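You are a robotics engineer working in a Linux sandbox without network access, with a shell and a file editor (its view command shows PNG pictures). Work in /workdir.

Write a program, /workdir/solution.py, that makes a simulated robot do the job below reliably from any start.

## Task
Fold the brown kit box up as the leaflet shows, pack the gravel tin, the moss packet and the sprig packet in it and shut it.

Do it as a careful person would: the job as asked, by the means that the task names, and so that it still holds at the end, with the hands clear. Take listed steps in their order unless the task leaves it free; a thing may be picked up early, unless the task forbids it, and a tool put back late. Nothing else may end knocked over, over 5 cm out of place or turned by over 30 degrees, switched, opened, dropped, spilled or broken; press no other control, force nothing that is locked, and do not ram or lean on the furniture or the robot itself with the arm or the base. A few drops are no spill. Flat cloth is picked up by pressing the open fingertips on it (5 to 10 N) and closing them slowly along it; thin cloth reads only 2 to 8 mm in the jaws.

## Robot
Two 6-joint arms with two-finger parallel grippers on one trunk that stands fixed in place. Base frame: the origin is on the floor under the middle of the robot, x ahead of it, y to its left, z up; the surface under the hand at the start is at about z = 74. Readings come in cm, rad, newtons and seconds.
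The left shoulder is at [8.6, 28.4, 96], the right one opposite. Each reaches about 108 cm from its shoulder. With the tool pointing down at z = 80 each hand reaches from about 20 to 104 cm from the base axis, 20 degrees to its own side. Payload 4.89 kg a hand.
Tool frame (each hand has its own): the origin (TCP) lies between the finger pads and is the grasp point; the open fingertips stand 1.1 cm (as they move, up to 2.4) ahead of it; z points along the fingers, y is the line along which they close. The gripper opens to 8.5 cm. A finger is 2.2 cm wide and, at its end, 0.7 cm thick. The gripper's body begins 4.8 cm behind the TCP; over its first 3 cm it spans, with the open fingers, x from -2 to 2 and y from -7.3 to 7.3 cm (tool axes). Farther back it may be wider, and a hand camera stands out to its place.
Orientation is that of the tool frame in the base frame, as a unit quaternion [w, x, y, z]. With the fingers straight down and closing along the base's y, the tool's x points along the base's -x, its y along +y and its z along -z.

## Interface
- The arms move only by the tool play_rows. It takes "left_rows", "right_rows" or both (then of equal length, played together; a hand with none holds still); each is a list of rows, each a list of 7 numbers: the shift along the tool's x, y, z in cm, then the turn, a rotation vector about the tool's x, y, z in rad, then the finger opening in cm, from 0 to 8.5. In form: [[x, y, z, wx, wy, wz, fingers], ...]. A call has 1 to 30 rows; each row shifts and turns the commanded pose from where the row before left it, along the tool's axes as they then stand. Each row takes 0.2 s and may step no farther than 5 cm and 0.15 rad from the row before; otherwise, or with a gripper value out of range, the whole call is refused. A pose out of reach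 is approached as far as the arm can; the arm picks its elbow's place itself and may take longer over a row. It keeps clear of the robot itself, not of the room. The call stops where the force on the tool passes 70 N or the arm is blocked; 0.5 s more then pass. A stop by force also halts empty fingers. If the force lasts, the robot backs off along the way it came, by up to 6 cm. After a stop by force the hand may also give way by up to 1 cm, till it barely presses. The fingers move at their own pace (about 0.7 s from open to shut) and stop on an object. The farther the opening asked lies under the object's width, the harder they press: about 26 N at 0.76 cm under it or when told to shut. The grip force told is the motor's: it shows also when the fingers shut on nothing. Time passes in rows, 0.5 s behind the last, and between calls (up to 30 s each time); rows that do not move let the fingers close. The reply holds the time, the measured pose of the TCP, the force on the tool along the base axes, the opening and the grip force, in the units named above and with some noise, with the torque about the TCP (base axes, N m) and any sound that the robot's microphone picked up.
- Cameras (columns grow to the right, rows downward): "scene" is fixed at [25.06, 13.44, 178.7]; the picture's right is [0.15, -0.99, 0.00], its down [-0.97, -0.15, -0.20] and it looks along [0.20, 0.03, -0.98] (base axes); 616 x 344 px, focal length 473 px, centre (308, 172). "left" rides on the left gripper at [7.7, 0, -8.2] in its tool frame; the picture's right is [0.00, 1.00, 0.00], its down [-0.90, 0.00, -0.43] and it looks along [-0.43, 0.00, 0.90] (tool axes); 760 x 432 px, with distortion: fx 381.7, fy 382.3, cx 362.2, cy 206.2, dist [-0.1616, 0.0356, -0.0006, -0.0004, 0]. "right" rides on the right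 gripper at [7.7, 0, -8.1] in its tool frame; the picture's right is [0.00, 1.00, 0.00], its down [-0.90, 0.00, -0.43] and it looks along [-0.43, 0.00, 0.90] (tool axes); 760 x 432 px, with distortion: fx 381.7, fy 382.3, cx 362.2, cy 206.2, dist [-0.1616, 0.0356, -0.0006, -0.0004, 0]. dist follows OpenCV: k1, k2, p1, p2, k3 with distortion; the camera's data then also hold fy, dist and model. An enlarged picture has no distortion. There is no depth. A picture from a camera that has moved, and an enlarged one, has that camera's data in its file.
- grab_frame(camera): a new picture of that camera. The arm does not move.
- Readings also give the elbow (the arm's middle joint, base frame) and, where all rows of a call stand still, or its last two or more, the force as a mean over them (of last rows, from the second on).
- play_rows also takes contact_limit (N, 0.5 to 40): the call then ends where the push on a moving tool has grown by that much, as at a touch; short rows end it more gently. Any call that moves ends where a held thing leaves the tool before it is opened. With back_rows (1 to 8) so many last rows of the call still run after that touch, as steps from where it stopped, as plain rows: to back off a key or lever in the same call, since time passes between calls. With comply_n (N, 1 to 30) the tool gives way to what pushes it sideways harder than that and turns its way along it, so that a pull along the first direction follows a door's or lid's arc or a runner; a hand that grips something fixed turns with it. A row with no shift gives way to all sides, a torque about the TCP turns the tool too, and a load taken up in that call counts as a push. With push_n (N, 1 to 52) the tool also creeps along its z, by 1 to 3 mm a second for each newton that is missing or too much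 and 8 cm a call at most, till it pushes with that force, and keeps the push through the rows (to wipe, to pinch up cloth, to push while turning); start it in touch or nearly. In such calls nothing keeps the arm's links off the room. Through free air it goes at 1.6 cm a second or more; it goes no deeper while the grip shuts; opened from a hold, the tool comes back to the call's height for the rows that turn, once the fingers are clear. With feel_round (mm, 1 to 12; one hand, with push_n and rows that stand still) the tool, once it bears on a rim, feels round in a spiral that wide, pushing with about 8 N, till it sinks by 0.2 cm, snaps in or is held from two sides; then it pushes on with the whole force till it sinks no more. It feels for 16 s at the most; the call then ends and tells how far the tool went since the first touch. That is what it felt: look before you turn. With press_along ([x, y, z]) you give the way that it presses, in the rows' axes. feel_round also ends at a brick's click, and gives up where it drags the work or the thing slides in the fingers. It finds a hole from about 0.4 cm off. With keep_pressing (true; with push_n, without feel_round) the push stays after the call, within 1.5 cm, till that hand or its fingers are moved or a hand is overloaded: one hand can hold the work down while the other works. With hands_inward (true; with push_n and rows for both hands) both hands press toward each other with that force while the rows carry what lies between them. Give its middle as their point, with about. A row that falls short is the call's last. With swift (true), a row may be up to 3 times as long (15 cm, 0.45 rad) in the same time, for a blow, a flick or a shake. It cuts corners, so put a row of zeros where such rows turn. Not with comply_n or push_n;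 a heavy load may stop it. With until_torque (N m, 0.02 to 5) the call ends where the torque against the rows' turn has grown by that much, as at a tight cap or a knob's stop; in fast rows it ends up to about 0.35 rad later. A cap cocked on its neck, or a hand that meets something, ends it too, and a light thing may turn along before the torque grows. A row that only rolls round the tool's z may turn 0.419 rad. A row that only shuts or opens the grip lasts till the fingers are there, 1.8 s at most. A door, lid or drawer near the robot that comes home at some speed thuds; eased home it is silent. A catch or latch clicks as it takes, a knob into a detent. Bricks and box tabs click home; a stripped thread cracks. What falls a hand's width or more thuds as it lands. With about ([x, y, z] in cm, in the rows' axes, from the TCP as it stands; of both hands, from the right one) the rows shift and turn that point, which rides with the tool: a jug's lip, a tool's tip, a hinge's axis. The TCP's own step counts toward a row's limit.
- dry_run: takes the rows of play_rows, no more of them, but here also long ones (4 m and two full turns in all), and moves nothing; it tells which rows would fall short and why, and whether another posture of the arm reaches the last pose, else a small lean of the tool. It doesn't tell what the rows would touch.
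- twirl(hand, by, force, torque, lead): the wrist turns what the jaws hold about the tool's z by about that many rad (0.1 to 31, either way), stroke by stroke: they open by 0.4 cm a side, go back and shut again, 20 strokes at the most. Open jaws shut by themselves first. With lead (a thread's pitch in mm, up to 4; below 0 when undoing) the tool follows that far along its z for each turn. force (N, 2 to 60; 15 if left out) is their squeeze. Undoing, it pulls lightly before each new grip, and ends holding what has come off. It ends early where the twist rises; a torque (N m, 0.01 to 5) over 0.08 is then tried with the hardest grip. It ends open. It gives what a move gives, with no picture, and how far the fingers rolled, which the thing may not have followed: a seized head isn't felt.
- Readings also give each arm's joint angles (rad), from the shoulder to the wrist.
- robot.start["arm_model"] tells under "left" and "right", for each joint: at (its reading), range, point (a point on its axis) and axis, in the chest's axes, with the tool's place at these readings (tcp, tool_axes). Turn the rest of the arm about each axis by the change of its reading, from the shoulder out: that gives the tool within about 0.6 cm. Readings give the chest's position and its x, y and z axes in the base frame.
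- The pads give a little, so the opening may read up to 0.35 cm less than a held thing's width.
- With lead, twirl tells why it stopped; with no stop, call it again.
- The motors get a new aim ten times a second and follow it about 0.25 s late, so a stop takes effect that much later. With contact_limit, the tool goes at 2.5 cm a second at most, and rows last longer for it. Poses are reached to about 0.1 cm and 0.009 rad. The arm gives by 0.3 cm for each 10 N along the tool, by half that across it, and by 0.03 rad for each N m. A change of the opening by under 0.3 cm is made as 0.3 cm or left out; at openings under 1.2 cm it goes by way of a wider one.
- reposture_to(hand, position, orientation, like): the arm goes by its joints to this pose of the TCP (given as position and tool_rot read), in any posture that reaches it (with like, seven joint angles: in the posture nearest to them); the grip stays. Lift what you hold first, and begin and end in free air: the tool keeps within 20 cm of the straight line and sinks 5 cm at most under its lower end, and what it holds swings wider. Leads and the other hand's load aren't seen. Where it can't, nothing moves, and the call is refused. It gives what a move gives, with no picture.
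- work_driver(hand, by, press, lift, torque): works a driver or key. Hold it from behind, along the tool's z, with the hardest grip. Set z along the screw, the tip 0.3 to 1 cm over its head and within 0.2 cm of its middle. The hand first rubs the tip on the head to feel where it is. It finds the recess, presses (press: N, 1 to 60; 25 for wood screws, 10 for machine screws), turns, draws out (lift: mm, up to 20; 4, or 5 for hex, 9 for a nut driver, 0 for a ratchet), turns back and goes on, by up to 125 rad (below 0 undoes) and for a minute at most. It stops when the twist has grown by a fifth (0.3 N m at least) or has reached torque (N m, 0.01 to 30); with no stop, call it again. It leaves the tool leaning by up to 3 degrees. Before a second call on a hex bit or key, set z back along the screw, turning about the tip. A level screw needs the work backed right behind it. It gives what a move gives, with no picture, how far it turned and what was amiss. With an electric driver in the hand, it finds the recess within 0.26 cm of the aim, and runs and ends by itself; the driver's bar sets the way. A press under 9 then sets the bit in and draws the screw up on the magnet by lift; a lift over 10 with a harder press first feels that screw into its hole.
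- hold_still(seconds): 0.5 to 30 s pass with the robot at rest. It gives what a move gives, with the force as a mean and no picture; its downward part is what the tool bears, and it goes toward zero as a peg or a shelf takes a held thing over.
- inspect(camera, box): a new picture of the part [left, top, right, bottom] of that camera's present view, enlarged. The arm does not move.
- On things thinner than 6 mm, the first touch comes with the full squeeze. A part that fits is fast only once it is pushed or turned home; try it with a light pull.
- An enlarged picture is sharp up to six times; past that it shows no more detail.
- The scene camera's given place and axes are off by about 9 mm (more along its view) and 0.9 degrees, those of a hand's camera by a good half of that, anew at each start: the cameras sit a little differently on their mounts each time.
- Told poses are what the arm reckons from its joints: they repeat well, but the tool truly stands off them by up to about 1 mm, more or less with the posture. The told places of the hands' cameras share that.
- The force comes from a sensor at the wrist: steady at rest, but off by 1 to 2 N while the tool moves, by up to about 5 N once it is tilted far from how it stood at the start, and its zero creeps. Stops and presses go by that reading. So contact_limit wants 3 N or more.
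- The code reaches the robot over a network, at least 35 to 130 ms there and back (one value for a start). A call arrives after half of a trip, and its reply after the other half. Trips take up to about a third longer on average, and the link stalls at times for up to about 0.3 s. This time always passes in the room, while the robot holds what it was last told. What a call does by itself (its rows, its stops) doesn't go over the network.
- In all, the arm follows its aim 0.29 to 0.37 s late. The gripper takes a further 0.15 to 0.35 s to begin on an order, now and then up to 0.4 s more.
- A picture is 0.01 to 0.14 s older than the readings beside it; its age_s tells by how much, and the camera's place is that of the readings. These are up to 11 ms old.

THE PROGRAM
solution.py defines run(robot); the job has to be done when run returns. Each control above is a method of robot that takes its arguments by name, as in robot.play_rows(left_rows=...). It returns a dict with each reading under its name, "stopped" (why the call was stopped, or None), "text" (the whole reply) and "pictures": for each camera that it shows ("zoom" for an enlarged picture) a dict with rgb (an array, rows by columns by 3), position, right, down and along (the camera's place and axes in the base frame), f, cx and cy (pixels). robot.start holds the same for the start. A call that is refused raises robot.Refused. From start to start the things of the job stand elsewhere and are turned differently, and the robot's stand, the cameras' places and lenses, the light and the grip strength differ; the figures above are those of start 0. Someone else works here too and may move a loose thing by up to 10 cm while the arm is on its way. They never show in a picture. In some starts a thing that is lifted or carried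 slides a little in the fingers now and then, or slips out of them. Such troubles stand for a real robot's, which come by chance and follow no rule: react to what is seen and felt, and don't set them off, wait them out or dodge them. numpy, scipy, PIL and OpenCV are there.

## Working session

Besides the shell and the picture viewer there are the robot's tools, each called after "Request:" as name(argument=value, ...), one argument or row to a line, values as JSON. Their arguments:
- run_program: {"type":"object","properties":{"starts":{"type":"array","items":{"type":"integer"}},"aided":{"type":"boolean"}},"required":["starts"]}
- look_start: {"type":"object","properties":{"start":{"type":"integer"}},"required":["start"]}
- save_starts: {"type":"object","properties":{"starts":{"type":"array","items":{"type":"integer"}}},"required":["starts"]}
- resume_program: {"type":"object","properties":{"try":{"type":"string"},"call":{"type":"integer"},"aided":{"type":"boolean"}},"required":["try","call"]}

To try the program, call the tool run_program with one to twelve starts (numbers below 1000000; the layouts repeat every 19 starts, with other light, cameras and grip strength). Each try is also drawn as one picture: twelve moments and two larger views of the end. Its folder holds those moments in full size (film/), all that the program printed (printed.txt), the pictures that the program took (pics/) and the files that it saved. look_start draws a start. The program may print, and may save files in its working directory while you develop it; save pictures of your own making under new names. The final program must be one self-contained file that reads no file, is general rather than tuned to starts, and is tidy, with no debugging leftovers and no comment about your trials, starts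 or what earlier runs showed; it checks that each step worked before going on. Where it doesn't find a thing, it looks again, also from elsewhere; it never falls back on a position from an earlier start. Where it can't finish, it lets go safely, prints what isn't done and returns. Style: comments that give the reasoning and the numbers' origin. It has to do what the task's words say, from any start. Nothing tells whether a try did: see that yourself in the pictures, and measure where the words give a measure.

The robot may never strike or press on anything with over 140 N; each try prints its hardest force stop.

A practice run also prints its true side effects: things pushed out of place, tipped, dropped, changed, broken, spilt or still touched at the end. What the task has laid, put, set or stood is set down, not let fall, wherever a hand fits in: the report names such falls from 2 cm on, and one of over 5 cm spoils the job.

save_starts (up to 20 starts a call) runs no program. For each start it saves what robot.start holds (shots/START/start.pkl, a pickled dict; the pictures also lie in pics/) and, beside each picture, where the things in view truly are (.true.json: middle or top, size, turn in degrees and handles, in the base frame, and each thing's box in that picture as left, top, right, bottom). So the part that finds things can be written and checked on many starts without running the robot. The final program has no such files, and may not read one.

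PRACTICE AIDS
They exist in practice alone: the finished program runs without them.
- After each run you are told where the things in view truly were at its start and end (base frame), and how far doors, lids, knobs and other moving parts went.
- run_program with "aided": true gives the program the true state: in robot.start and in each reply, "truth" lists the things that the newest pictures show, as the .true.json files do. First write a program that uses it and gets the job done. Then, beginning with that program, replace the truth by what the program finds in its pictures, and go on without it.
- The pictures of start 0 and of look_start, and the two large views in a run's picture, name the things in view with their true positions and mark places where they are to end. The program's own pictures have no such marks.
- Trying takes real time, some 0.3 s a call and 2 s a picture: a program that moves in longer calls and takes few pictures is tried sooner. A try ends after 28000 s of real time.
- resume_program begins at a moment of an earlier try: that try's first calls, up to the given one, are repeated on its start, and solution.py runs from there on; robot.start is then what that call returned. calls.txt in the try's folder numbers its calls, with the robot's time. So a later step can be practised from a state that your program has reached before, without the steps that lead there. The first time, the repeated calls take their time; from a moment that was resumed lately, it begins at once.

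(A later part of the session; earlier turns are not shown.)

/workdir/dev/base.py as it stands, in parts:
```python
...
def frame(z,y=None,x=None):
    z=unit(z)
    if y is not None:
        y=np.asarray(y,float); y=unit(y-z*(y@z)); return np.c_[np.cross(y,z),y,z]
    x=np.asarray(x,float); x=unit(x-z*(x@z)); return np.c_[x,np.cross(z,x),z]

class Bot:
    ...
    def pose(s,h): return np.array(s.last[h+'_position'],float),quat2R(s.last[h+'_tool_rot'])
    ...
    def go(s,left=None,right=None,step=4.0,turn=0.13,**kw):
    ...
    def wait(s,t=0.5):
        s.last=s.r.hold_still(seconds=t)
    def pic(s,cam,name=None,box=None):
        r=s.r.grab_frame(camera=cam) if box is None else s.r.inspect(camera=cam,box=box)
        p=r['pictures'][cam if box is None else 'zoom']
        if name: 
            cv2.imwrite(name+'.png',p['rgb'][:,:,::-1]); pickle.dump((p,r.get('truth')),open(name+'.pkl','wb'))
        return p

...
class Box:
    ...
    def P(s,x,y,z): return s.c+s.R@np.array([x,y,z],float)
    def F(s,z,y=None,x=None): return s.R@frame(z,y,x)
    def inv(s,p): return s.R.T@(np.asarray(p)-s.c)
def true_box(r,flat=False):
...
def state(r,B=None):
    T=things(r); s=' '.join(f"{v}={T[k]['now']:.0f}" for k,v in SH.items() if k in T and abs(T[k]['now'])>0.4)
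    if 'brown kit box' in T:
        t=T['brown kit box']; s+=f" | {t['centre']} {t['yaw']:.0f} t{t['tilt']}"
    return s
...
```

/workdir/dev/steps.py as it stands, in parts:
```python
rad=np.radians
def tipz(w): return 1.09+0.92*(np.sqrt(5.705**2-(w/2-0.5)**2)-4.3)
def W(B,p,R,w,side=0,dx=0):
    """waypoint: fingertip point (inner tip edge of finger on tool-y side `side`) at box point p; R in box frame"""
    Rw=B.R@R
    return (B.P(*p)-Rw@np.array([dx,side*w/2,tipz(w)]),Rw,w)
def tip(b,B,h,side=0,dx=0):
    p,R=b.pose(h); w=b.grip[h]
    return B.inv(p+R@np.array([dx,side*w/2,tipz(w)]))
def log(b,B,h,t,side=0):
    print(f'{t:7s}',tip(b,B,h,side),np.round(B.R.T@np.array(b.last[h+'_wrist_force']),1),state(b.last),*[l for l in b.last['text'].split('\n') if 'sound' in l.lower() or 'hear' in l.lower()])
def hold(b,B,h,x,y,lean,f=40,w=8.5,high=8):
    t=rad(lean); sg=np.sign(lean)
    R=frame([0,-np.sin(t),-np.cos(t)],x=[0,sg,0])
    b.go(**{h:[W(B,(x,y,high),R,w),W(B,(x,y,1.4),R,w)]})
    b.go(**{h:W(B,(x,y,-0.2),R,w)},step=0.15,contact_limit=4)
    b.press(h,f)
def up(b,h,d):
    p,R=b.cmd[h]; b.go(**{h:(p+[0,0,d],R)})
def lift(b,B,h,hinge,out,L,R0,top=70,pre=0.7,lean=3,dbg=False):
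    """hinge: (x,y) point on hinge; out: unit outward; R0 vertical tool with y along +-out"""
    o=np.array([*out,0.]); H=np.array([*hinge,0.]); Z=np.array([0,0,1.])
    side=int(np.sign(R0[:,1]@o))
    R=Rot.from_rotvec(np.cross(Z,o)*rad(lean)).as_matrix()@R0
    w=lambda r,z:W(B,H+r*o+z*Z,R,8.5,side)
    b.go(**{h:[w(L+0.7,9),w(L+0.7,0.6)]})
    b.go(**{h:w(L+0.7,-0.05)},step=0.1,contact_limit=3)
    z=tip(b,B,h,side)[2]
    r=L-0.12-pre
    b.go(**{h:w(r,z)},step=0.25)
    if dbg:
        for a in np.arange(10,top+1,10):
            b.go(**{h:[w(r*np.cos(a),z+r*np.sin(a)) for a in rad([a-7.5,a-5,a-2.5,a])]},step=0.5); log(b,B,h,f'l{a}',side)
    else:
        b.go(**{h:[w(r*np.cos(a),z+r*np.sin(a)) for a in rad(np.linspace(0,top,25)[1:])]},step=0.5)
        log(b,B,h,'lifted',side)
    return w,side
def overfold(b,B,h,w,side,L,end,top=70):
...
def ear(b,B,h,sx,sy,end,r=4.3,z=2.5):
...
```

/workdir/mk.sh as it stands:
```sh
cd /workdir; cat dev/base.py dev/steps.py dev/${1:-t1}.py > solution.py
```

Request:
run_program(
  starts=[0],
  aided=true,
)

```text
start 0: the program ran to its end; ended at 97 s after 37 calls; force stops 0; side effects: refill lid is still touched; picture: runs/012_start0/film.png
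truly, at the start (base frame, cm): brown kit box middle [42.5, 22.5, 74.1], turned -8.0 degrees; gravel tin middle [48.6, -15.0, 75.0], turned -128.0 degrees; brown kit box inside top [42.5, 22.7, 74.3], turned -8.0 degrees; moss packet middle [36.6, -18.9, 75.0], turned 28.0 degrees; sprig packet middle [67.0, -2.5, 75.0], turned -123.0 degrees; leaflet middle [77.9, 28.3, 87.3], turned -91.0 degrees; brown kit box right lid wing middle [56.8, 45.1, 74.1], turned to 0.0 degrees (shut 90.0, open 0.0); brown kit box right back ear middle [56.0, 32.9, 74.1], turned to 0.0 degrees (shut 90.0, open 0.0); brown kit box lid middle [46.0, 46.4, 74.1], turned to 0.0 degrees (shut 90.0, open 0.0); brown kit box back wall middle [44.3, 34.7, 74.1], turned to -0.0 degrees (shut 90.0, open 0.0); brown kit box right side middle [54.2, 20.8, 74.1], turned to 0.0 degrees (shut 90.0, open 0.0); brown kit box lid flap middle [47.7, 57.6, 74.1], turned to 0.0 degrees (shut 90.0, open 0.0); brown kit box right front ear middle [52.4, 8.6, 74.1], turned to -0.0 degrees (shut 90.0, open 0.0); brown kit box left lid wing middle [35.4, 48.3, 74.1], turned to 0.0 degrees (shut 90.0, open 0.0); brown kit box left back ear middle [32.6, 36.4, 74.1], turned to 0.0 degrees (shut 90.0, open 0.0); brown kit box inner wall middle [39.8, 4.4, 74.1], turned to -0.0 degrees (shut 90.0, open 0.0)
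truly, at the end (base frame, cm): brown kit box middle [42.8, 22.6, 74.2], turned -8.0 degrees; gravel tin middle [48.6, -15.0, 75.0], turned -128.0 degrees; brown kit box inside top [42.8, 22.8, 74.3], turned -8.0 degrees; moss packet middle [36.6, -18.9, 75.0], turned 28.0 degrees; sprig packet middle [67.0, -2.5, 75.0], turned -123.0 degrees; brown kit box lid middle [46.0, 46.5, 74.1], turned to 0.0 degrees (shut 90.0, open 0.0); brown kit box back wall middle [44.4, 34.8, 74.1], turned to -0.0 degrees (shut 90.0, open 0.0); brown kit box left lid wing middle [35.4, 48.3, 74.1], turned to 0.1 degrees (shut 90.0, open 0.0); brown kit box right lid wing middle [56.8, 45.4, 74.1], turned to 0.1 degrees (shut 90.0, open 0.0); brown kit box left back ear middle [32.7, 36.4, 74.2], turned to 0.1 degrees (shut 90.0, open 0.0); brown kit box lid flap middle [47.6, 57.8, 74.1], turned to 0.1 degrees (shut 90.0, open 0.0); brown kit box right back ear middle [56.1, 33.1, 74.2], turned to 0.1 degrees (shut 90.0, open 0.0); brown kit box left side middle [31.1, 24.2, 74.2], turned to 0.5 degrees (shut 90.0, open 0.0); brown kit box right side middle [54.5, 21.0, 74.2], turned to 0.1 degrees (shut 90.0, open 0.0); brown kit box front wall middle [41.1, 10.4, 74.2], turned to 0.2 degrees (shut 90.0, open 0.0); brown kit box left front ear middle [29.4, 12.1, 74.2], turned to -0.0 degrees (shut 90.0, open 0.0)
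truly, parts that move: brown kit box right lid wing turns from 90 (shut) to 0 (open) degrees: 0 at the start, 0 to 0.1 on the way, 0.1 at the end; brown kit box right back ear turns from 90 (shut) to 0 (open) degrees: 0 at the start, 0 to 0.1 on the way, 0.1 at the end; brown kit box lid turns from 90 (shut) to 0 (open) degrees: 0 at the start, -0.2 to 0 on the way, 0 at the end; brown kit box back wall turns from 90 (shut) to 0 (open) degrees: -0 at the start, -0 to 0.2 on the way, -0 at the end; brown kit box right side turns from 90 (shut) to 0 (open) degrees: 0 at the start, 0 to 0.1 on the way, 0.1 at the end; brown kit box lid flap turns from 90 (shut) to 0 (open) degrees: 0 at the start, 0 to 0.1 on the way, 0.1 at the end; brown kit box right front ear turns from 90 (shut) to 0 (open) degrees: -0 at the start, -0 to -0 on the way, -0 at the end; brown kit box left lid wing turns from 90 (shut) to 0 (open) degrees: 0 at the start, 0 to 0.1 on the way, 0.1 at the end
lifted  [10.64 -4.03  4.25] [ 0.2 -0.3  0. ]  | [42.5, 22.5, 74.1] -8 t0
out     [14.86 -4.01  1.12] [-0.1 -0.   0.5]  | [42.5, 22.5, 74.1] -8 t0
over    [ 6.8  -4.02  3.8 ] [0.7 0.3 0.3]  | [42.5, 22.5, 74.1] -8 t0
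free    [10.62 -3.98  8.99] [ 0.2  0.  -0.3]  | [42.5, 22.5, 74.1] -8 t0
lifted  [-10.64  -3.98   4.24] [-0.2 -0.   0.3] LS=0 | [42.8, 22.6, 74.1] -8 t0
out     [-14.9   -3.89   0.97] [-0.1 -0.4  0.1] LS=0 | [42.8, 22.6, 74.1] -8 t0
over    [-6.42 -3.9   3.35] [ 0.  -0.2  0.1] LS=0 | [42.7, 22.6, 74.1] -8 t0
free    [-10.64  -3.99   9.02] [ 0.2 -0.2 -0.5] LS=0 | [42.7, 22.6, 74.1] -8 t0
ear     [ 4.91 -7.61  2.5 ] [ 0.1 -0.6 -0.4] LS=0 | [42.7, 22.6, 74.1] -8 t0
free    [  5.31 -12.13   8.49] [-0.2 -0.2 -0.4] LS=0 | [42.7, 22.6, 74.1] -8 t0
ear     [-5.28 -7.11  2.53] [-0.3 -0.5  0.1] LS=0 | [42.8, 22.6, 74.1] -8 t0
free    [ -5.32 -12.07   8.45] [ 0.3 -0.2 -0.1] LS=0 | [42.8, 22.6, 74.1] -8 t0
STOPPED stopped in row 2 (left hand): the held thing left the tool; the commanded pose is now the measured one
ear     [4.87 7.73 2.48] [-0.1  0.2  0.1] LS=0 | [42.8, 22.6, 74.2] -8 t0
free    [ 5.17 12.24  8.48] [-0.2 -0.1 -0.5] LS=0 | [42.8, 22.6, 74.2] -8 t0
ear     [-5.31  7.19  2.52] [-0.2  0.4 -0.2] LS=0 | [42.8, 22.6, 74.2] -8 t0
free    [-5.42 12.19  8.5 ] [-0.5 -0.5 -0.3] LS=0 | [42.8, 22.6, 74.2] -8 t0
```

```bash
cd /workdir; head -12 runs/012_start0/calls.txt; python3 - <<'E'
s=open('dev/steps.py').read()
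s=s.replace("""    r=L-0.12-pre
    b.go(**{h:w(r,z)},step=0.25)
""","""    r=L-0.12-pre
    if dbg: log(b,B,h,'touch',side)
    b.go(**{h:w(r,z)},step=0.25)
    if dbg: log(b,B,h,'pre',side)
""")
open('dev/steps.py','w').write(s)
E
cat > dev/t1.py <<'E'
def run(robot):
    b=Bot(robot); B=true_box(robot.start,True)
    R0=frame([0,0,-1],x=[0,-1,0])
    hold(b,B,'left',0,4,30,w=6); log(b,B,'left','hold')
    b.pic('scene')
    w,s=lift(b,B,'right',(9.15,-4),(1,0),5.3,R0,top=20,dbg=True); b.pic('right','r0')
E
sh mk.sh
```

```text
1 3.9 s play_rows
2 5.8 s play_rows
3 7.4 s play_rows
4 7.5 s grab_frame
5 10.9 s play_rows
6 13.0 s play_rows
7 15.1 s play_rows
8 20.5 s play_rows
9 22.8 s play_rows
10 26.6 s play_rows
11 30.4 s play_rows
12 32.6 s play_rows
```

Request:
run_program(
  starts=[0],
  aided=true,
)

```text
start 0: the program ran to its end; ended at 18 s after 10 calls; force stops 0; side effects: refill is still touched; picture: runs/013_start0/film.png
truly, at the start (base frame, cm): brown kit box middle [42.5, 22.5, 74.1], turned -8.0 degrees; gravel tin middle [48.6, -15.0, 75.0], turned -128.0 degrees; brown kit box inside top [42.5, 22.7, 74.3], turned -8.0 degrees; moss packet middle [36.6, -18.9, 75.0], turned 28.0 degrees; sprig packet middle [67.0, -2.5, 75.0], turned -123.0 degrees; leaflet middle [77.9, 28.3, 87.3], turned -91.0 degrees; brown kit box right lid wing middle [56.8, 45.1, 74.1], turned to 0.0 degrees (shut 90.0, open 0.0); brown kit box right back ear middle [56.0, 32.9, 74.1], turned to 0.0 degrees (shut 90.0, open 0.0); brown kit box lid middle [46.0, 46.4, 74.1], turned to 0.0 degrees (shut 90.0, open 0.0); brown kit box back wall middle [44.3, 34.7, 74.1], turned to -0.0 degrees (shut 90.0, open 0.0); brown kit box right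 side middle [54.2, 20.8, 74.1], turned to 0.0 degrees (shut 90.0, open 0.0); brown kit box lid flap middle [47.7, 57.6, 74.1], turned to 0.0 degrees (shut 90.0, open 0.0); brown kit box right front ear middle [52.4, 8.6, 74.1], turned to -0.0 degrees (shut 90.0, open 0.0); brown kit box left lid wing middle [35.4, 48.3, 74.1], turned to 0.0 degrees (shut 90.0, open 0.0); brown kit box left back ear middle [32.6, 36.4, 74.1], turned to 0.0 degrees (shut 90.0, open 0.0); brown kit box inner wall middle [39.8, 4.4, 74.1], turned to -0.0 degrees (shut 90.0, open 0.0)
truly, at the end (base frame, cm): brown kit box middle [42.5, 22.5, 74.1], turned -8.0 degrees; gravel tin middle [48.6, -15.0, 75.0], turned -128.0 degrees; brown kit box inside top [42.5, 22.7, 74.3], turned -8.0 degrees; moss packet middle [36.6, -18.9, 75.0], turned 28.0 degrees; sprig packet middle [67.0, -2.5, 75.0], turned -123.0 degrees; brown kit box right side middle [54.2, 20.8, 74.1], turned to 0.1 degrees (shut 90.0, open 0.0); brown kit box back wall middle [44.3, 34.7, 74.1], turned to 0.1 degrees (shut 90.0, open 0.0); brown kit box right front ear middle [52.4, 8.7, 74.2], turned to -0.0 degrees (shut 90.0, open 0.0); brown kit box front wall middle [40.7, 10.3, 74.2], turned to -0.0 degrees (shut 90.0, open 0.0); brown kit box left side middle [30.8, 24.3, 74.1], turned to 0.1 degrees (shut 90.0, open 0.0); brown kit box right back ear middle [56.0, 32.9, 74.1], turned to 0.1 degrees (shut 90.0, open 0.0); brown kit box left back ear middle [32.6, 36.4, 74.2], turned to 0.1 degrees (shut 90.0, open 0.0); brown kit box wall top middle [40.2, 7.4, 74.2], turned to -0.0 degrees (shut 90.0, open 0.0); brown kit box inner wall middle [39.8, 4.5, 74.2], turned to -0.0 degrees (shut 90.0, open 0.0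); brown kit box lid middle [46.0, 46.4, 74.2], turned to -0.1 degrees (shut 90.0, open 0.0); brown kit box left front ear middle [29.0, 12.1, 74.2], turned to -0.0 degrees (shut 90.0, open 0.0)
truly, parts that move: brown kit box right lid wing turns from 90 (shut) to 0 (open) degrees: 0 at the start, 0 to 0 on the way, 0 at the end; brown kit box right back ear turns from 90 (shut) to 0 (open) degrees: 0 at the start, 0 to 0.1 on the way, 0.1 at the end; brown kit box lid turns from 90 (shut) to 0 (open) degrees: 0 at the start, -0.1 to 0 on the way, -0.1 at the end; brown kit box back wall turns from 90 (shut) to 0 (open) degrees: -0 at the start, -0 to 0.1 on the way, 0.1 at the end; brown kit box right side turns from 90 (shut) to 0 (open) degrees: 0 at the start, 0 to 0.1 on the way, 0.1 at the end; brown kit box lid flap turns from 90 (shut) to 0 (open) degrees: 0 at the start, 0 to 0 on the way, 0 at the end; brown kit box right front ear turns from 90 (shut) to 0 (open) degrees: -0 at the start, -0 to -0 on the way, -0 at the end; brown kit box left lid wing turns from 90 (shut) to 0 (open) degrees: 0 at the start, 0 to 0 on the way, 0 at the end
hold    [0.02 3.93 0.67] [-3.1 -5.9 39.8]  | [42.5, 22.5, 74.1] -8 t0
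touch   [15.1  -4.05  0.01] [-0.2 -0.   0.1]  | [42.5, 22.5, 74.1] -8 t0
pre     [13.6  -4.04  0.27] [ 1.9 -0.2  2.8]  | [42.5, 22.5, 74.1] -8 t0
l10     [13.48 -4.04  0.85] [-0.2 -0.2 -0.3]  | [42.5, 22.5, 74.1] -8 t0
l20     [13.3  -3.97  1.61] [ 0.1 -0.3 -0.3]  | [42.5, 22.5, 74.1] -8 t0
```

```bash
cd /workdir; cat > dev/t1.py <<'E'
def run(robot):
    b=Bot(robot); B=Box([42.49,22.5],np.radians(-8.43)); b.grip['left']=6; h='right'
    R0=frame([0,0,-1],x=[0,-1,0]); side=-1
    for lean,dz,step in [(3,0,0.1),(3,0,0.25),(3,-0.15,0.25),(0,0,0.25),(-4,0,0.25),(-4,0.06,0.25),(8,-0.15,0.25),(-10,0,0.25)]:
        R=Rot.from_rotvec([0,rad(lean),0]).as_matrix()@R0
        if lean<0: R=Rot.from_rotvec([0,rad(lean),0]).as_matrix()@R0
        wd=8.5 if lean>0 else 0
        if lean<=0: w=lambda r,z:W(B,(9.15+r+1.4,-4,z),R,0,0) if False else (B.P(9.15+r,-4,z)-B.R@R@np.array([0,0.7,tipz(0)]),B.R@R,0)
        else: w=lambda r,z:W(B,(9.15+r,-4,z),R,8.5,side)
        b.go(right=[w(6,2),w(6,0.5)])
        b.go(right=w(6,-0.3),step=0.1,contact_limit=3)
        q=lambda: B.inv(b.pose(h)[0]+b.pose(h)[1]@(np.array([0,-4.25,tipz(8.5)]) if lean>0 else np.array([0,0.7,tipz(0)])))
        z=q()[2]; s=f'{lean} {dz} {step} z{z:.2f}:'
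        b.go(right=w(6,z+dz))
        for r in (4.8,4.45,4.1):
            b.go(right=w(r,z+dz),step=step); s+=f" {q()[[0,2]]} {np.round(B.R.T@np.array(b.last[h+'_wrist_force']),0)[[0,2]]}"
        print(s,state(b.last))
        b.go(right=w(6,z+0.1))
E
sh mk.sh
```

```text
(no output)
```

Request:
resume_program(
  try="013_start0",
  call=4,
  aided=true,
)

```text
start 0: the program ran to its end; ended at 85 s after 56 calls; force stops 0; side effects: refill is still touched; picture: runs/014_start0/film.png
truly, at the start (base frame, cm): brown kit box middle [42.5, 22.5, 74.1], turned -8.0 degrees; gravel tin middle [48.6, -15.0, 75.0], turned -128.0 degrees; brown kit box inside top [42.5, 22.7, 74.3], turned -8.0 degrees; moss packet middle [36.6, -18.9, 75.0], turned 28.0 degrees; sprig packet middle [67.0, -2.5, 75.0], turned -123.0 degrees; leaflet middle [77.9, 28.3, 87.3], turned -91.0 degrees; brown kit box right lid wing middle [56.8, 45.1, 74.1], turned to 0.0 degrees (shut 90.0, open 0.0); brown kit box right back ear middle [56.0, 32.9, 74.1], turned to 0.0 degrees (shut 90.0, open 0.0); brown kit box lid middle [46.0, 46.4, 74.1], turned to 0.0 degrees (shut 90.0, open 0.0); brown kit box back wall middle [44.3, 34.7, 74.1], turned to -0.0 degrees (shut 90.0, open 0.0); brown kit box right side middle [54.2, 20.8, 74.1], turned to 0.0 degrees (shut 90.0, open 0.0); brown kit box lid flap middle [47.7, 57.6, 74.1], turned to 0.0 degrees (shut 90.0, open 0.0); brown kit box right front ear middle [52.4, 8.6, 74.1], turned to -0.0 degrees (shut 90.0, open 0.0); brown kit box left lid wing middle [35.4, 48.3, 74.1], turned to 0.0 degrees (shut 90.0, open 0.0); brown kit box left back ear middle [32.6, 36.4, 74.1], turned to 0.0 degrees (shut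 90.0, open 0.0); brown kit box inner wall middle [39.8, 4.4, 74.1], turned to -0.0 degrees (shut 90.0, open 0.0)
truly, at the end (base frame, cm): brown kit box middle [42.2, 22.6, 74.1], turned -10.0 degrees; gravel tin middle [48.6, -15.0, 75.0], turned -128.0 degrees; brown kit box inside top [42.2, 22.8, 74.3], turned -10.0 degrees; moss packet middle [36.6, -18.9, 75.0], turned 28.0 degrees; sprig packet middle [67.0, -2.5, 75.0], turned -123.0 degrees; brown kit box right side middle [53.8, 20.6, 74.2], turned to 0.2 degrees (shut 90.0, open 0.0); brown kit box back wall middle [44.3, 34.8, 74.2], turned to 0.3 degrees (shut 90.0, open 0.0); brown kit box right front ear middle [51.7, 8.5, 74.2], turned to 0.0 degrees (shut 90.0, open 0.0); brown kit box left side middle [30.5, 24.6, 74.2], turned to 0.1 degrees (shut 90.0, open 0.0); brown kit box right back ear middle [55.9, 32.7, 74.2], turned to 0.2 degrees (shut 90.0, open 0.0); brown kit box left back ear middle [32.6, 36.7, 74.2], turned to 0.2 degrees (shut 90.0, open 0.0); brown kit box front wall middle [40.1, 10.5, 74.2], turned to 0.3 degrees (shut 90.0, open 0.0); brown kit box lid middle [46.3, 46.4, 74.2], turned to -0.3 degrees (shut 90.0, open 0.0); brown kit box wall top middle [39.6, 7.5, 74.2], turned to -0.0 degrees (shut 90.0, open 0.0); brown kit box left front ear middle [28.5, 12.5, 74.2], turned to -0.0 degrees (shut 90.0, open 0.0); brown kit box inner wall middle [39.1, 4.6, 74.2], turned to -0.0 degrees (shut 90.0, open 0.0)
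truly, parts that move: brown kit box right lid wing turns from 90 (shut) to 0 (open) degrees: 0 at the start, 0 to 0 on the way, 0 at the end; brown kit box right back ear turns from 90 (shut) to 0 (open) degrees: 0 at the start, 0 to 0.2 on the way, 0.2 at the end; brown kit box lid turns from 90 (shut) to 0 (open) degrees: 0 at the start, -0.3 to 0 on the way, -0.3 at the end; brown kit box back wall turns from 90 (shut) to 0 (open) degrees: -0 at the start, -0 to 0.3 on the way, 0.3 at the end; brown kit box right side turns from 90 (shut) to 0 (open) degrees: 0 at the start, 0 to 3 on the way, 0.2 at the end; brown kit box lid flap turns from 90 (shut) to 0 (open) degrees: 0 at the start, 0 to 0 on the way, 0 at the end; brown kit box right front ear turns from 90 (shut) to 0 (open) degrees: -0 at the start, -0 to -0 on the way, 0 at the end; brown kit box left lid wing turns from 90 (shut) to 0 (open) degrees: 0 at the start, 0 to 0 on the way, 0 at the end
3 0 0.1 z-0.02: [14.3  -0.02] [7. 0.] [14.24  0.05] [15.  0.] [14.04  0.14] [18.  0.] RS=2 | [42.3, 22.6, 74.1] -9 t0
3 0 0.25 z-0.01: [14.12 -0.02] [3. 0.] [14.06  0.07] [12. -0.] [13.95  0.17] [17.  0.] RS=3 | [42.2, 22.6, 74.1] -9 t0
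3 -0.15 0.25 z0.01: [14.03 -0.02] [3. 4.] [13.97 -0.04] [9. 3.] [13.93 -0.02] [18.  0.] RS=1 | [42.2, 22.6, 74.1] -10 t0
0 0 0.25 z0.01: [14.01  0.01] [0. 0.] [13.86  0.09] [ 5. -1.] [13.75  0.13] [13. -0.] RS=2 | [42.2, 22.6, 74.1] -10 t0
-4 0 0.25 z-0.04: [13.95  0.02] [0. 0.] [13.86  0.  ] [6. 0.] [13.77 -0.  ] [13. -0.] RS=1 | [42.2, 22.6, 74.1] -10 t0
-4 0.06 0.25 z-0.03: [13.98  0.01] [0. 0.] [13.87  0.04] [ 4. -0.] [13.78  0.06] [11. -0.] RS=1 | [42.2, 22.6, 74.1] -10 t0
8 -0.15 0.25 z0.00: [14.02  0.01] [2. 3.] [13.9   0.01] [8. 2.] [13.86  0.03] [16.  0.]  | [42.2, 22.6, 74.1] -10 t0
-10 0 0.25 z-0.07: [13.95 -0.05] [1. 2.] [13.85 -0.06] [7. 1.] [13.78 -0.06] [13. -0.]  | [42.2, 22.6, 74.1] -10 t0
```

```bash
cd /workdir; python3 - <<'E'
s=open('dev/steps.py').read()
a=s.index("    b.go(**{h:w(L+0.7,-0.05)}"); e=s.index("    if dbg:\n        for a in")
s=s[:a]+"""    b.go(**{h:w(L+0.7,-0.3)},step=0.1,contact_limit=3)
    z=max(tip(b,B,h,side)[2],-0.08)
    F0=np.array(b.last[h+'_wrist_force'])
    push=lambda:(B.R.T@(np.array(b.last[h+'_wrist_force'])-F0))@o
    r=L-0.5
    b.go(**{h:[w(L+0.6,z-0.15),w(r,z-0.15)]},step=0.2)
    for i in range(3):
        if abs(push()-pre)<1.5: break
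        r-=np.clip((pre-push())/24,-0.4,0.4); b.go(**{h:w(r,z-0.15)},step=0.15)
    log(b,B,h,f'pre{r:.2f}',side)
"""+s[e:]
s=s.replace("pre=0.7,lean=3","pre=12,lean=5")
s=s.replace("""    p,R=b.cmd[h]; b.go(**{h:(p+[0,0,d],R)})""","""    p,R=b.cmd[h]
    for i in range(2):
        if not b.go(**{h:(p+[0,0,d],R)})['stopped']: break""")
open('dev/steps.py','w').write(s)
E
cat > dev/t1.py <<'E'
def run(robot):
    b=Bot(robot); B=true_box(robot.start,True)
    R0=frame([0,0,-1],x=[0,-1,0])
    hold(b,B,'left',0,4,30,w=6)
    b.pic('scene')
    w,s=lift(b,B,'right',(9.15,-4),(1,0),5.3,R0); overfold(b,B,'right',w,s,5.3,125)
    B=true_box(b.last)
    w,s=lift(b,B,'right',(-9.15,-4),(-1,0),5.3,R0,pre=9); overfold(b,B,'right',w,s,5.3,132)
    b.pic('scene','s0'); B=true_box(b.last)
    ear(b,B,'right',1,-1,128)
    ear(b,B,'right',-1,-1,135)
    b.pic('scene','s1')
    up(b,'left',8); hold(b,B,'left',0,22,30,f=20)
    ear(b,B,'right',1,1,128)
    ear(b,B,'right',-1,1,135)
    b.pic('scene','s2')
E
sh mk.sh
```

```text
(no output)
```

Request:
run_program(
  starts=[0],
  aided=true,
)

```text
start 0: the program ran to its end; ended at 101 s after 38 calls; force stops 1, the hardest at 70 N; side effects: refill lid is still touched; picture: runs/015_start0/film.png
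truly, at the start (base frame, cm): brown kit box middle [42.5, 22.5, 74.1], turned -8.0 degrees; gravel tin middle [48.6, -15.0, 75.0], turned -128.0 degrees; brown kit box inside top [42.5, 22.7, 74.3], turned -8.0 degrees; moss packet middle [36.6, -18.9, 75.0], turned 28.0 degrees; sprig packet middle [67.0, -2.5, 75.0], turned -123.0 degrees; leaflet middle [77.9, 28.3, 87.3], turned -91.0 degrees; brown kit box right lid wing middle [56.8, 45.1, 74.1], turned to 0.0 degrees (shut 90.0, open 0.0); brown kit box right back ear middle [56.0, 32.9, 74.1], turned to 0.0 degrees (shut 90.0, open 0.0); brown kit box lid middle [46.0, 46.4, 74.1], turned to 0.0 degrees (shut 90.0, open 0.0); brown kit box back wall middle [44.3, 34.7, 74.1], turned to -0.0 degrees (shut 90.0, open 0.0); brown kit box right side middle [54.2, 20.8, 74.1], turned to 0.0 degrees (shut 90.0, open 0.0); brown kit box lid flap middle [47.7, 57.6, 74.1], turned to 0.0 degrees (shut 90.0, open 0.0); brown kit box right front ear middle [52.4, 8.6, 74.1], turned to -0.0 degrees (shut 90.0, open 0.0); brown kit box left lid wing middle [35.4, 48.3, 74.1], turned to 0.0 degrees (shut 90.0, open 0.0); brown kit box left back ear middle [32.6, 36.4, 74.1], turned to 0.0 degrees (shut 90.0, open 0.0); brown kit box inner wall middle [39.8, 4.4, 74.1], turned to -0.0 degrees (shut 90.0, open 0.0)
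truly, at the end (base frame, cm): brown kit box middle [40.2, 26.5, 74.2], turned -22.0 degrees; gravel tin middle [48.6, -15.0, 75.0], turned -128.0 degrees; brown kit box inside top [40.3, 26.6, 74.3], turned -22.0 degrees; moss packet middle [36.6, -18.9, 75.0], turned 28.0 degrees; sprig packet middle [67.0, -2.5, 75.0], turned -123.0 degrees; brown kit box lid middle [49.2, 48.9, 74.1], turned to 0.1 degrees (shut 90.0, open 0.0); brown kit box back wall middle [44.8, 37.9, 74.1], turned to -0.1 degrees (shut 90.0, open 0.0); brown kit box left lid wing middle [39.3, 53.2, 74.2], turned to 0.4 degrees (shut 90.0, open 0.0); brown kit box left back ear middle [34.7, 41.9, 76.1], turned to 0.9 degrees (shut 90.0, open 0.0); brown kit box right lid wing middle [59.4, 45.2, 74.2], turned to 0.5 degrees (shut 90.0, open 0.0); brown kit box left side middle [30.1, 30.6, 76.1], turned to 47.6 degrees (shut 90.0, open 0.0); brown kit box right back ear middle [53.8, 34.2, 76.7], turned to -4.7 degrees (shut 90.0, open 0.0); brown kit box lid flap middle [53.4, 59.4, 74.1], turned to 0.0 degrees (shut 90.0, open 0.0); brown kit box right side middle [49.1, 22.9, 76.8], turned to 81.6 degrees (shut 90.0, open 0.0); brown kit box left front ear middle [25.5, 19.2, 76.1], turned to -0.0 degrees (shut 90.0, open 0.0); brown kit box front wall middle [35.6, 15.0, 74.2], turned to 0.1 degrees (shut 90.0, open 0.0)
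truly, parts that move: brown kit box right lid wing turns from 90 (shut) to 0 (open) degrees: 0 at the start, 0 to 0.5 on the way, 0.5 at the end; brown kit box right back ear turns from 90 (shut) to 0 (open) degrees: 0 at the start, -15 to 1.2 on the way, -4.7 at the end; brown kit box lid turns from 90 (shut) to 0 (open) degrees: 0 at the start, -0.3 to 0.1 on the way, 0.1 at the end; brown kit box back wall turns from 90 (shut) to 0 (open) degrees: -0 at the start, -0.1 to 4 on the way, -0.1 at the end; brown kit box right side turns from 90 (shut) to 0 (open) degrees: 0 at the start, 0 to 143.7 on the way, 81.6 at the end; brown kit box lid flap turns from 90 (shut) to 0 (open) degrees: 0 at the start, 0 to 0.1 on the way, 0 at the end; brown kit box right front ear turns from 90 (shut) to 0 (open) degrees: -0 at the start, -14.7 to 8.9 on the way, -5.2 at the end; brown kit box left lid wing turns from 90 (shut) to 0 (open) degrees: 0 at the start, 0 to 0.4 on the way, 0.4 at the end
pre4.64 [14.31 -3.97  0.01] [10.8  0.3  2.6]  | [42.5, 22.5, 74.1] -8 t0
lifted  [11.24 -3.99  4.75] [ 8.9 -1.6  8. ] RS=64 | [42.4, 22.5, 74.1] -9 t0
out     [14.99 -3.96  0.87] [ 0.4 -0.   0.3] RS=29 | [42.4, 22.5, 74.1] -9 t0
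over    [ 7.07 -3.93  3.88] [ 5.1 -0.8  4.3] RS=118 | [42.4, 22.5, 74.1] -9 t0
free    [10.75 -3.86  8.84] [-0.3 -0.1  0.2] RS=59 | [42.5, 22.6, 74.1] -9 t0
pre4.80 [-14.29  -3.99  -0.3 ] [-10.7  -1.4   0.7] RS=59 | [42.5, 22.6, 74.1] -8 t0
lifted  [-10.87  -3.92   4.45] [-5.6  0.6  2.8] LS=68 RS=59 | [42.7, 22.6, 74.1] -8 t0
out     [-14.85  -4.     0.84] [0.2 0.1 0.5] LS=32 RS=59 | [42.7, 22.6, 74.1] -8 t0
over    [-6.64 -3.9   3.59] [-7.4 -0.7  7.7] LS=123 RS=59 | [42.7, 22.6, 74.1] -8 t0
free    [-10.55  -3.95   8.86] [ 0.1 -0.3  0.1] LS=62 RS=59 | [42.7, 22.6, 74.1] -8 t0
STOPPED stopped in row 10 (right hand): the force on the tool passed its limit at 70 N (the readings are from after the stop); the commanded pose is now the measured one
ear     [  7.57 -13.49   4.4 ] [ 2.  -4.7  7.3] LS=62 RS=107 RFE=9 FW=-1 WT=1 BW=0 | [42.4, 22.9, 74.2] -10 t0
free    [  5.07 -12.09   8.32] [-0.2 -0.  -0.3] LS=61 RS=61 WT=1 IW=1 | [40.2, 25.2, 74.1] -22 t0
ear     [-5.48 -7.14  2.37] [ 0.5 -0.4  0. ] LS=61 RS=61 WT=1 IW=1 | [40.2, 25.2, 74.1] -22 t0
free    [ -5.48 -12.11   8.34] [ 0.2 -0.4  0. ] LS=61 RS=61 WT=1 IW=1 | [40.2, 25.2, 74.1] -22 t0
ear     [4.95 7.83 3.03] [ 2.6  2.  12.4] LS=60 RS=144 RFE=-15 RBE=-15 WT=1 RW=0 | [40.0, 25.2, 74.1] -23 t0
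free    [ 5.09 12.22  8.36] [-0.2 -0.1 -0.6] LS=58 RS=82 RFE=-5 RBE=-5 RW=0 | [40.1, 26.5, 74.2] -22 t0
ear     [-5.46  7.18  2.41] [-0.4  0.2  0.1] LS=48 RS=82 RBE=-5 WT=1 RW=0 | [40.2, 26.5, 74.2] -22 t0
free    [-5.54 12.14  8.36] [-0.   0.1  0. ] LS=48 RS=82 RBE=-5 WT=1 RW=0 | [40.2, 26.5, 74.2] -22 t0
```

```bash
cd /workdir; cat > dev/t1.py <<'E'
def run(robot):
    b=Bot(robot); B=true_box(robot.start,True); h='right'
    R0=frame([0,0,-1],x=[0,-1,0])
    hold(b,B,'left',-3,4,30,w=6)
    b.pic('scene')
    w,side=lift(b,B,'right',(9.15,-4),(1,0),5.3,R0); overfold(b,B,'right',w,side,5.3,100)
    r=4.3
    P=lambda a:w(r*np.cos(a)+0.15*np.sin(a),0.15+r*np.sin(a)-0.15*np.cos(a))
    def lg(t):
        q=tip(b,B,h,side); F=B.R.T@np.array(b.last['right_wrist_force'])
        print(t,q[[0,2]],'tau %.0f'%(-(q[0]-9.15)*F[2]+(q[2]-0.15)*F[0]),state(b.last).split('|')[0],end=' ;; ')
    b.go(right=[w(5.5,9),w(5.5,3.5),P(rad(60))])
    for end,dw in [(130,0),(130,10),(130,0),(145,0),(155,0),(160,0),(165,0),(170,0)]:
        b.go(right=[P(a) for a in rad(np.arange(60,end+1,5))],step=1); lg(end)
        if dw: b.wait(dw); lg('dwell')
        b.go(right=[P(a) for a in rad(np.arange(end,55,-10))]+[w(4,4)],step=1); lg('free'); 
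        if dw or end==170: b.wait(20); lg('20s')
        print()
E
sh mk.sh
```

```text
(no output)
```

Request:
run_program(
  starts=[0],
  aided=true,
)

```text
start 0: the program ran to its end; ended at 147 s after 32 calls; force stops 0; side effects: refill is still touched; picture: runs/016_start0/film.png
truly, at the start (base frame, cm): brown kit box middle [42.5, 22.5, 74.1], turned -8.0 degrees; gravel tin middle [48.6, -15.0, 75.0], turned -128.0 degrees; brown kit box inside top [42.5, 22.7, 74.3], turned -8.0 degrees; moss packet middle [36.6, -18.9, 75.0], turned 28.0 degrees; sprig packet middle [67.0, -2.5, 75.0], turned -123.0 degrees; leaflet middle [77.9, 28.3, 87.3], turned -91.0 degrees; brown kit box right lid wing middle [56.8, 45.1, 74.1], turned to 0.0 degrees (shut 90.0, open 0.0); brown kit box right back ear middle [56.0, 32.9, 74.1], turned to 0.0 degrees (shut 90.0, open 0.0); brown kit box lid middle [46.0, 46.4, 74.1], turned to 0.0 degrees (shut 90.0, open 0.0); brown kit box back wall middle [44.3, 34.7, 74.1], turned to -0.0 degrees (shut 90.0, open 0.0); brown kit box right side middle [54.2, 20.8, 74.1], turned to 0.0 degrees (shut 90.0, open 0.0); brown kit box lid flap middle [47.7, 57.6, 74.1], turned to 0.0 degrees (shut 90.0, open 0.0); brown kit box right front ear middle [52.4, 8.6, 74.1], turned to -0.0 degrees (shut 90.0, open 0.0); brown kit box left lid wing middle [35.4, 48.3, 74.1], turned to 0.0 degrees (shut 90.0, open 0.0); brown kit box left back ear middle [32.6, 36.4, 74.1], turned to 0.0 degrees (shut 90.0, open 0.0); brown kit box inner wall middle [39.8, 4.4, 74.1], turned to -0.0 degrees (shut 90.0, open 0.0)
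truly, at the end (base frame, cm): brown kit box middle [42.5, 22.7, 74.1], turned -9.0 degrees; gravel tin middle [48.6, -15.0, 75.0], turned -128.0 degrees; brown kit box inside top [42.5, 22.8, 74.3], turned -9.0 degrees; moss packet middle [36.6, -18.9, 75.0], turned 28.0 degrees; sprig packet middle [67.0, -2.5, 75.0], turned -123.0 degrees; brown kit box right side middle [51.6, 21.3, 76.8], turned to 88.5 degrees (shut 90.0, open 0.0); brown kit box right front ear middle [51.4, 9.4, 76.8], turned to -32.5 degrees (shut 90.0, open 0.0); brown kit box back wall middle [44.3, 34.9, 74.1], turned to 0.2 degrees (shut 90.0, open 0.0); brown kit box left side middle [30.8, 24.4, 74.2], turned to 0.2 degrees (shut 90.0, open 0.0); brown kit box left back ear middle [32.7, 36.6, 74.2], turned to 0.2 degrees (shut 90.0, open 0.0); brown kit box front wall middle [40.6, 10.5, 74.2], turned to -0.0 degrees (shut 90.0, open 0.0); brown kit box wall top middle [40.2, 7.5, 74.2], turned to -0.0 degrees (shut 90.0, open 0.0); brown kit box right back ear middle [54.9, 32.7, 76.8], turned to -32.5 degrees (shut 90.0, open 0.0); brown kit box inner wall middle [39.8, 4.6, 74.2], turned to -0.0 degrees (shut 90.0, open 0.0); brown kit box left front ear middle [29.0, 12.3, 74.2], turned to -0.0 degrees (shut 90.0, open 0.0); brown kit box lid middle [46.1, 46.5, 74.2], turned to -0.2 degrees (shut 90.0, open 0.0)
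truly, parts that move: brown kit box right lid wing turns from 90 (shut) to 0 (open) degrees: 0 at the start, 0 to 0 on the way, 0 at the end; brown kit box right back ear turns from 90 (shut) to 0 (open) degrees: 0 at the start, -55 to 0.1 on the way, -32.5 at the end; brown kit box lid turns from 90 (shut) to 0 (open) degrees: 0 at the start, -0.2 to 0 on the way, -0.2 at the end; brown kit box back wall turns from 90 (shut) to 0 (open) degrees: -0 at the start, -0 to 0.2 on the way, 0.2 at the end; brown kit box right side turns from 90 (shut) to 0 (open) degrees: 0 at the start, 0 to 155 on the way, 88.5 at the end; brown kit box lid flap turns from 90 (shut) to 0 (open) degrees: 0 at the start, 0 to 0 on the way, 0 at the end; brown kit box right front ear turns from 90 (shut) to 0 (open) degrees: -0 at the start, -55 to -0 on the way, -32.5 at the end; brown kit box left lid wing turns from 90 (shut) to 0 (open) degrees: 0 at the start, 0 to 0 on the way, 0 at the end
pre4.62 [14.31 -4.03  0.  ] [12.7  1.1  2.3]  | [42.5, 22.5, 74.1] -8 t0
lifted  [11.19 -4.05  4.76] [ 9.2 -1.6  8.9] RS=65 | [42.4, 22.5, 74.1] -9 t0
out     [14.95 -3.99  0.92] [-0.1 -0.   0.2] RS=29 | [42.4, 22.5, 74.1] -9 t0
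over    [ 8.7  -3.97  4.34] [ 4.2  0.5 -0.1] RS=95 | [42.4, 22.6, 74.1] -9 t0
free    [10.65 -3.87  8.85] [-0.1 -0.1  0. ] RS=48 | [42.4, 22.6, 74.1] -9 t0
130 [6.58 3.63] tau 19 RS=124  ;; free [13.16  3.85] tau 0 RS=63  ;; 
130 [6.53 3.52] tau 15 RS=126  ;; dwell [6.51 3.5 ] tau 15 RS=127  ;; free [13.15  3.8 ] tau -0 RS=75  ;; 20s [13.16  3.82] tau -1 RS=75  ;; 
130 [6.6  3.54] tau 14 RS=125  ;; free [13.17  3.81] tau 0 RS=75  ;; 
145 [5.95 2.97] tau 31 RS=137 RFE=-4 RBE=-4  ;; free [13.21  3.81] tau -1 RS=78 RFE=-1 RBE=-1  ;; 
155 [5.7  2.62] tau 59 RS=143 RFE=-16 RBE=-16  ;; free [13.25  3.76] tau -1 RS=81 RFE=-5 RBE=-5  ;; 
160 [5.61 2.42] tau 70 RS=146 RFE=-24 RBE=-24  ;; free [13.2   3.79] tau -2 RS=83 RFE=-10 RBE=-10  ;; 
165 [5.59 2.21] tau 77 RS=149 RFE=-32 RBE=-32  ;; free [13.16  3.73] tau -2 RS=86 RFE=-19 RBE=-19  ;; 
170 [5.5  1.76] tau 71 RS=155 RFE=-55 RBE=-55  ;; free [13.21  3.77] tau -1 RS=89 RFE=-32 RBE=-32  ;; 20s [13.2   3.78] tau -0 RS=88 RFE=-32 RBE=-32  ;;
```

```bash
cd /workdir; cat runs/016_start0/calls.txt | sed -n 8,16p | tr '\n' ';'; cat > dev/t1.py <<'E'
def run(robot):
    b=Bot(robot); B=Box([42.45,22.55],rad(-8.7)); h='right'; b.grip['left']=6; side=-1
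    R=Rot.from_rotvec([0,rad(5),0]).as_matrix()@frame([0,0,-1],x=[0,-1,0])
    w=lambda r,z:W(B,(9.15+r,-4,z),R,8.5,side)
    r=4.3
    P=lambda a:w(r*np.cos(a)+0.15*np.sin(a),0.15+r*np.sin(a)-0.15*np.cos(a))
    def lg(t):
        q=tip(b,B,h,side); F=B.R.T@np.array(b.last['right_wrist_force'])
        print(t,'tau %.0f'%(-(q[0]-9.15)*F[2]+(q[2]-0.15)*F[0]),state(b.last).split('|')[0],end=' ;; ')
    b.go(right=[w(5.5,9),w(5.5,3.5),P(rad(60))])
    for end,dw in [(90,30),(110,30),(138,0),(138,2),(138,4),(138,8),(138,15),(138,30),(138,60)]:
        b.go(right=[P(a) for a in rad(np.linspace(60,end,10))],step=2); lg((end,dw))
        while dw>0: b.wait(min(dw,30)); dw-=30; lg('dwell')
        b.go(right=[P(a) for a in rad(np.arange(end,55,-15))]+[w(4,4)],step=2); lg('free'); 
        print()
    b.wait(30); lg('30s')
E
sh mk.sh
```

```text
8 17.5 s play_rows;9 23.0 s play_rows;10 25.0 s play_rows;11 28.9 s play_rows;12 32.6 s play_rows;13 34.1 s play_rows;14 37.8 s play_rows;15 40.4 s play_rows;16 44.3 s play_rows;
```

Request:
resume_program(
  try="016_start0",
  call=12,
  aided=true,
)

```text
start 0: the program ran to its end; ended at 290 s after 29 calls; force stops 0; side effects: refill is still touched; picture: runs/017_start0/film.png
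truly, at the start (base frame, cm): brown kit box middle [42.5, 22.5, 74.1], turned -8.0 degrees; gravel tin middle [48.6, -15.0, 75.0], turned -128.0 degrees; brown kit box inside top [42.5, 22.7, 74.3], turned -8.0 degrees; moss packet middle [36.6, -18.9, 75.0], turned 28.0 degrees; sprig packet middle [67.0, -2.5, 75.0], turned -123.0 degrees; leaflet middle [77.9, 28.3, 87.3], turned -91.0 degrees; brown kit box right lid wing middle [56.8, 45.1, 74.1], turned to 0.0 degrees (shut 90.0, open 0.0); brown kit box right back ear middle [56.0, 32.9, 74.1], turned to 0.0 degrees (shut 90.0, open 0.0); brown kit box lid middle [46.0, 46.4, 74.1], turned to 0.0 degrees (shut 90.0, open 0.0); brown kit box back wall middle [44.3, 34.7, 74.1], turned to -0.0 degrees (shut 90.0, open 0.0); brown kit box right side middle [54.2, 20.8, 74.1], turned to 0.0 degrees (shut 90.0, open 0.0); brown kit box lid flap middle [47.7, 57.6, 74.1], turned to 0.0 degrees (shut 90.0, open 0.0); brown kit box right front ear middle [52.4, 8.6, 74.1], turned to -0.0 degrees (shut 90.0, open 0.0); brown kit box left lid wing middle [35.4, 48.3, 74.1], turned to 0.0 degrees (shut 90.0, open 0.0); brown kit box left back ear middle [32.6, 36.4, 74.1], turned to 0.0 degrees (shut 90.0, open 0.0); brown kit box inner wall middle [39.8, 4.4, 74.1], turned to -0.0 degrees (shut 90.0, open 0.0)
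truly, at the end (base frame, cm): brown kit box middle [42.5, 22.7, 74.1], turned -9.0 degrees; gravel tin middle [48.6, -15.0, 75.0], turned -128.0 degrees; brown kit box inside top [42.5, 22.9, 74.3], turned -9.0 degrees; moss packet middle [36.6, -18.9, 75.0], turned 28.0 degrees; sprig packet middle [67.0, -2.5, 75.0], turned -123.0 degrees; brown kit box right side middle [52.0, 21.2, 76.8], turned to 80.3 degrees (shut 90.0, open 0.0); brown kit box back wall middle [44.4, 34.9, 74.1], turned to 0.2 degrees (shut 90.0, open 0.0); brown kit box right front ear middle [50.1, 9.1, 76.8], turned to -1.4 degrees (shut 90.0, open 0.0); brown kit box left side middle [30.8, 24.5, 74.2], turned to 0.3 degrees (shut 90.0, open 0.0); brown kit box left back ear middle [32.7, 36.6, 74.2], turned to 0.3 degrees (shut 90.0, open 0.0); brown kit box front wall middle [40.6, 10.5, 74.2], turned to -0.0 degrees (shut 90.0, open 0.0); brown kit box right back ear middle [53.9, 33.3, 76.7], turned to -1.4 degrees (shut 90.0, open 0.0); brown kit box wall top middle [40.1, 7.6, 74.2], turned to -0.0 degrees (shut 90.0, open 0.0); brown kit box inner wall middle [39.7, 4.7, 74.2], turned to -0.0 degrees (shut 90.0, open 0.0); brown kit box left front ear middle [28.9, 12.4, 74.2], turned to -0.0 degrees (shut 90.0, open 0.0); brown kit box lid middle [46.2, 46.6, 74.2], turned to -0.2 degrees (shut 90.0, open 0.0)
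truly, parts that move: brown kit box right lid wing turns from 90 (shut) to 0 (open) degrees: 0 at the start, 0 to 0 on the way, 0 at the end; brown kit box right back ear turns from 90 (shut) to 0 (open) degrees: 0 at the start, -1.5 to 0.1 on the way, -1.4 at the end; brown kit box lid turns from 90 (shut) to 0 (open) degrees: 0 at the start, -0.2 to 0 on the way, -0.2 at the end; brown kit box back wall turns from 90 (shut) to 0 (open) degrees: -0 at the start, -0 to 0.2 on the way, 0.2 at the end; brown kit box right side turns from 90 (shut) to 0 (open) degrees: 0 at the start, 0 to 135 on the way, 80.3 at the end; brown kit box lid flap turns from 90 (shut) to 0 (open) degrees: 0 at the start, 0 to 0 on the way, 0 at the end; brown kit box right front ear turns from 90 (shut) to 0 (open) degrees: -0 at the start, -1.5 to -0 on the way, -1.4 at the end; brown kit box left lid wing turns from 90 (shut) to 0 (open) degrees: 0 at the start, 0 to 0 on the way, 0 at the end
(90, 30) tau 13 RS=87  ;; dwell tau 13 RS=87  ;; free tau 1 RS=48  ;; 
(110, 30) tau 18 RS=105  ;; dwell tau 13 RS=105  ;; free tau -2 RS=62  ;; 
(138, 0) tau 16 RS=133  ;; free tau 0 RS=68  ;; 
(138, 2) tau 15 RS=134  ;; dwell tau 14 RS=134  ;; free tau -1 RS=76  ;; 
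(138, 4) tau 14 RS=134  ;; dwell tau 14 RS=134  ;; free tau -2 RS=79  ;; 
(138, 8) tau 15 RS=134  ;; dwell tau 15 RS=134  ;; free tau -1 RS=80  ;; 
(138, 15) tau 18 RS=134  ;; dwell tau 17 RS=135 RFE=-2 RBE=-2  ;; free tau 1 RS=80 RFE=-1 RBE=-1  ;; 
(138, 30) tau 15 RS=135 RFE=-1 RBE=-1  ;; dwell tau 14 RS=135 RFE=-1 RBE=-1  ;; free tau 0 RS=80 RFE=-1 RBE=-1  ;; 
(138, 60) tau 15 RS=135 RFE=-1 RBE=-1  ;; dwell tau 14 RS=135 RFE=-1 RBE=-1  ;; dwell tau 14 RS=135 RFE=-1 RBE=-1  ;; free tau -2 RS=80 RFE=-1 RBE=-1  ;; 
30s tau -2 RS=80 RFE=-1 RBE=-1  ;;
```

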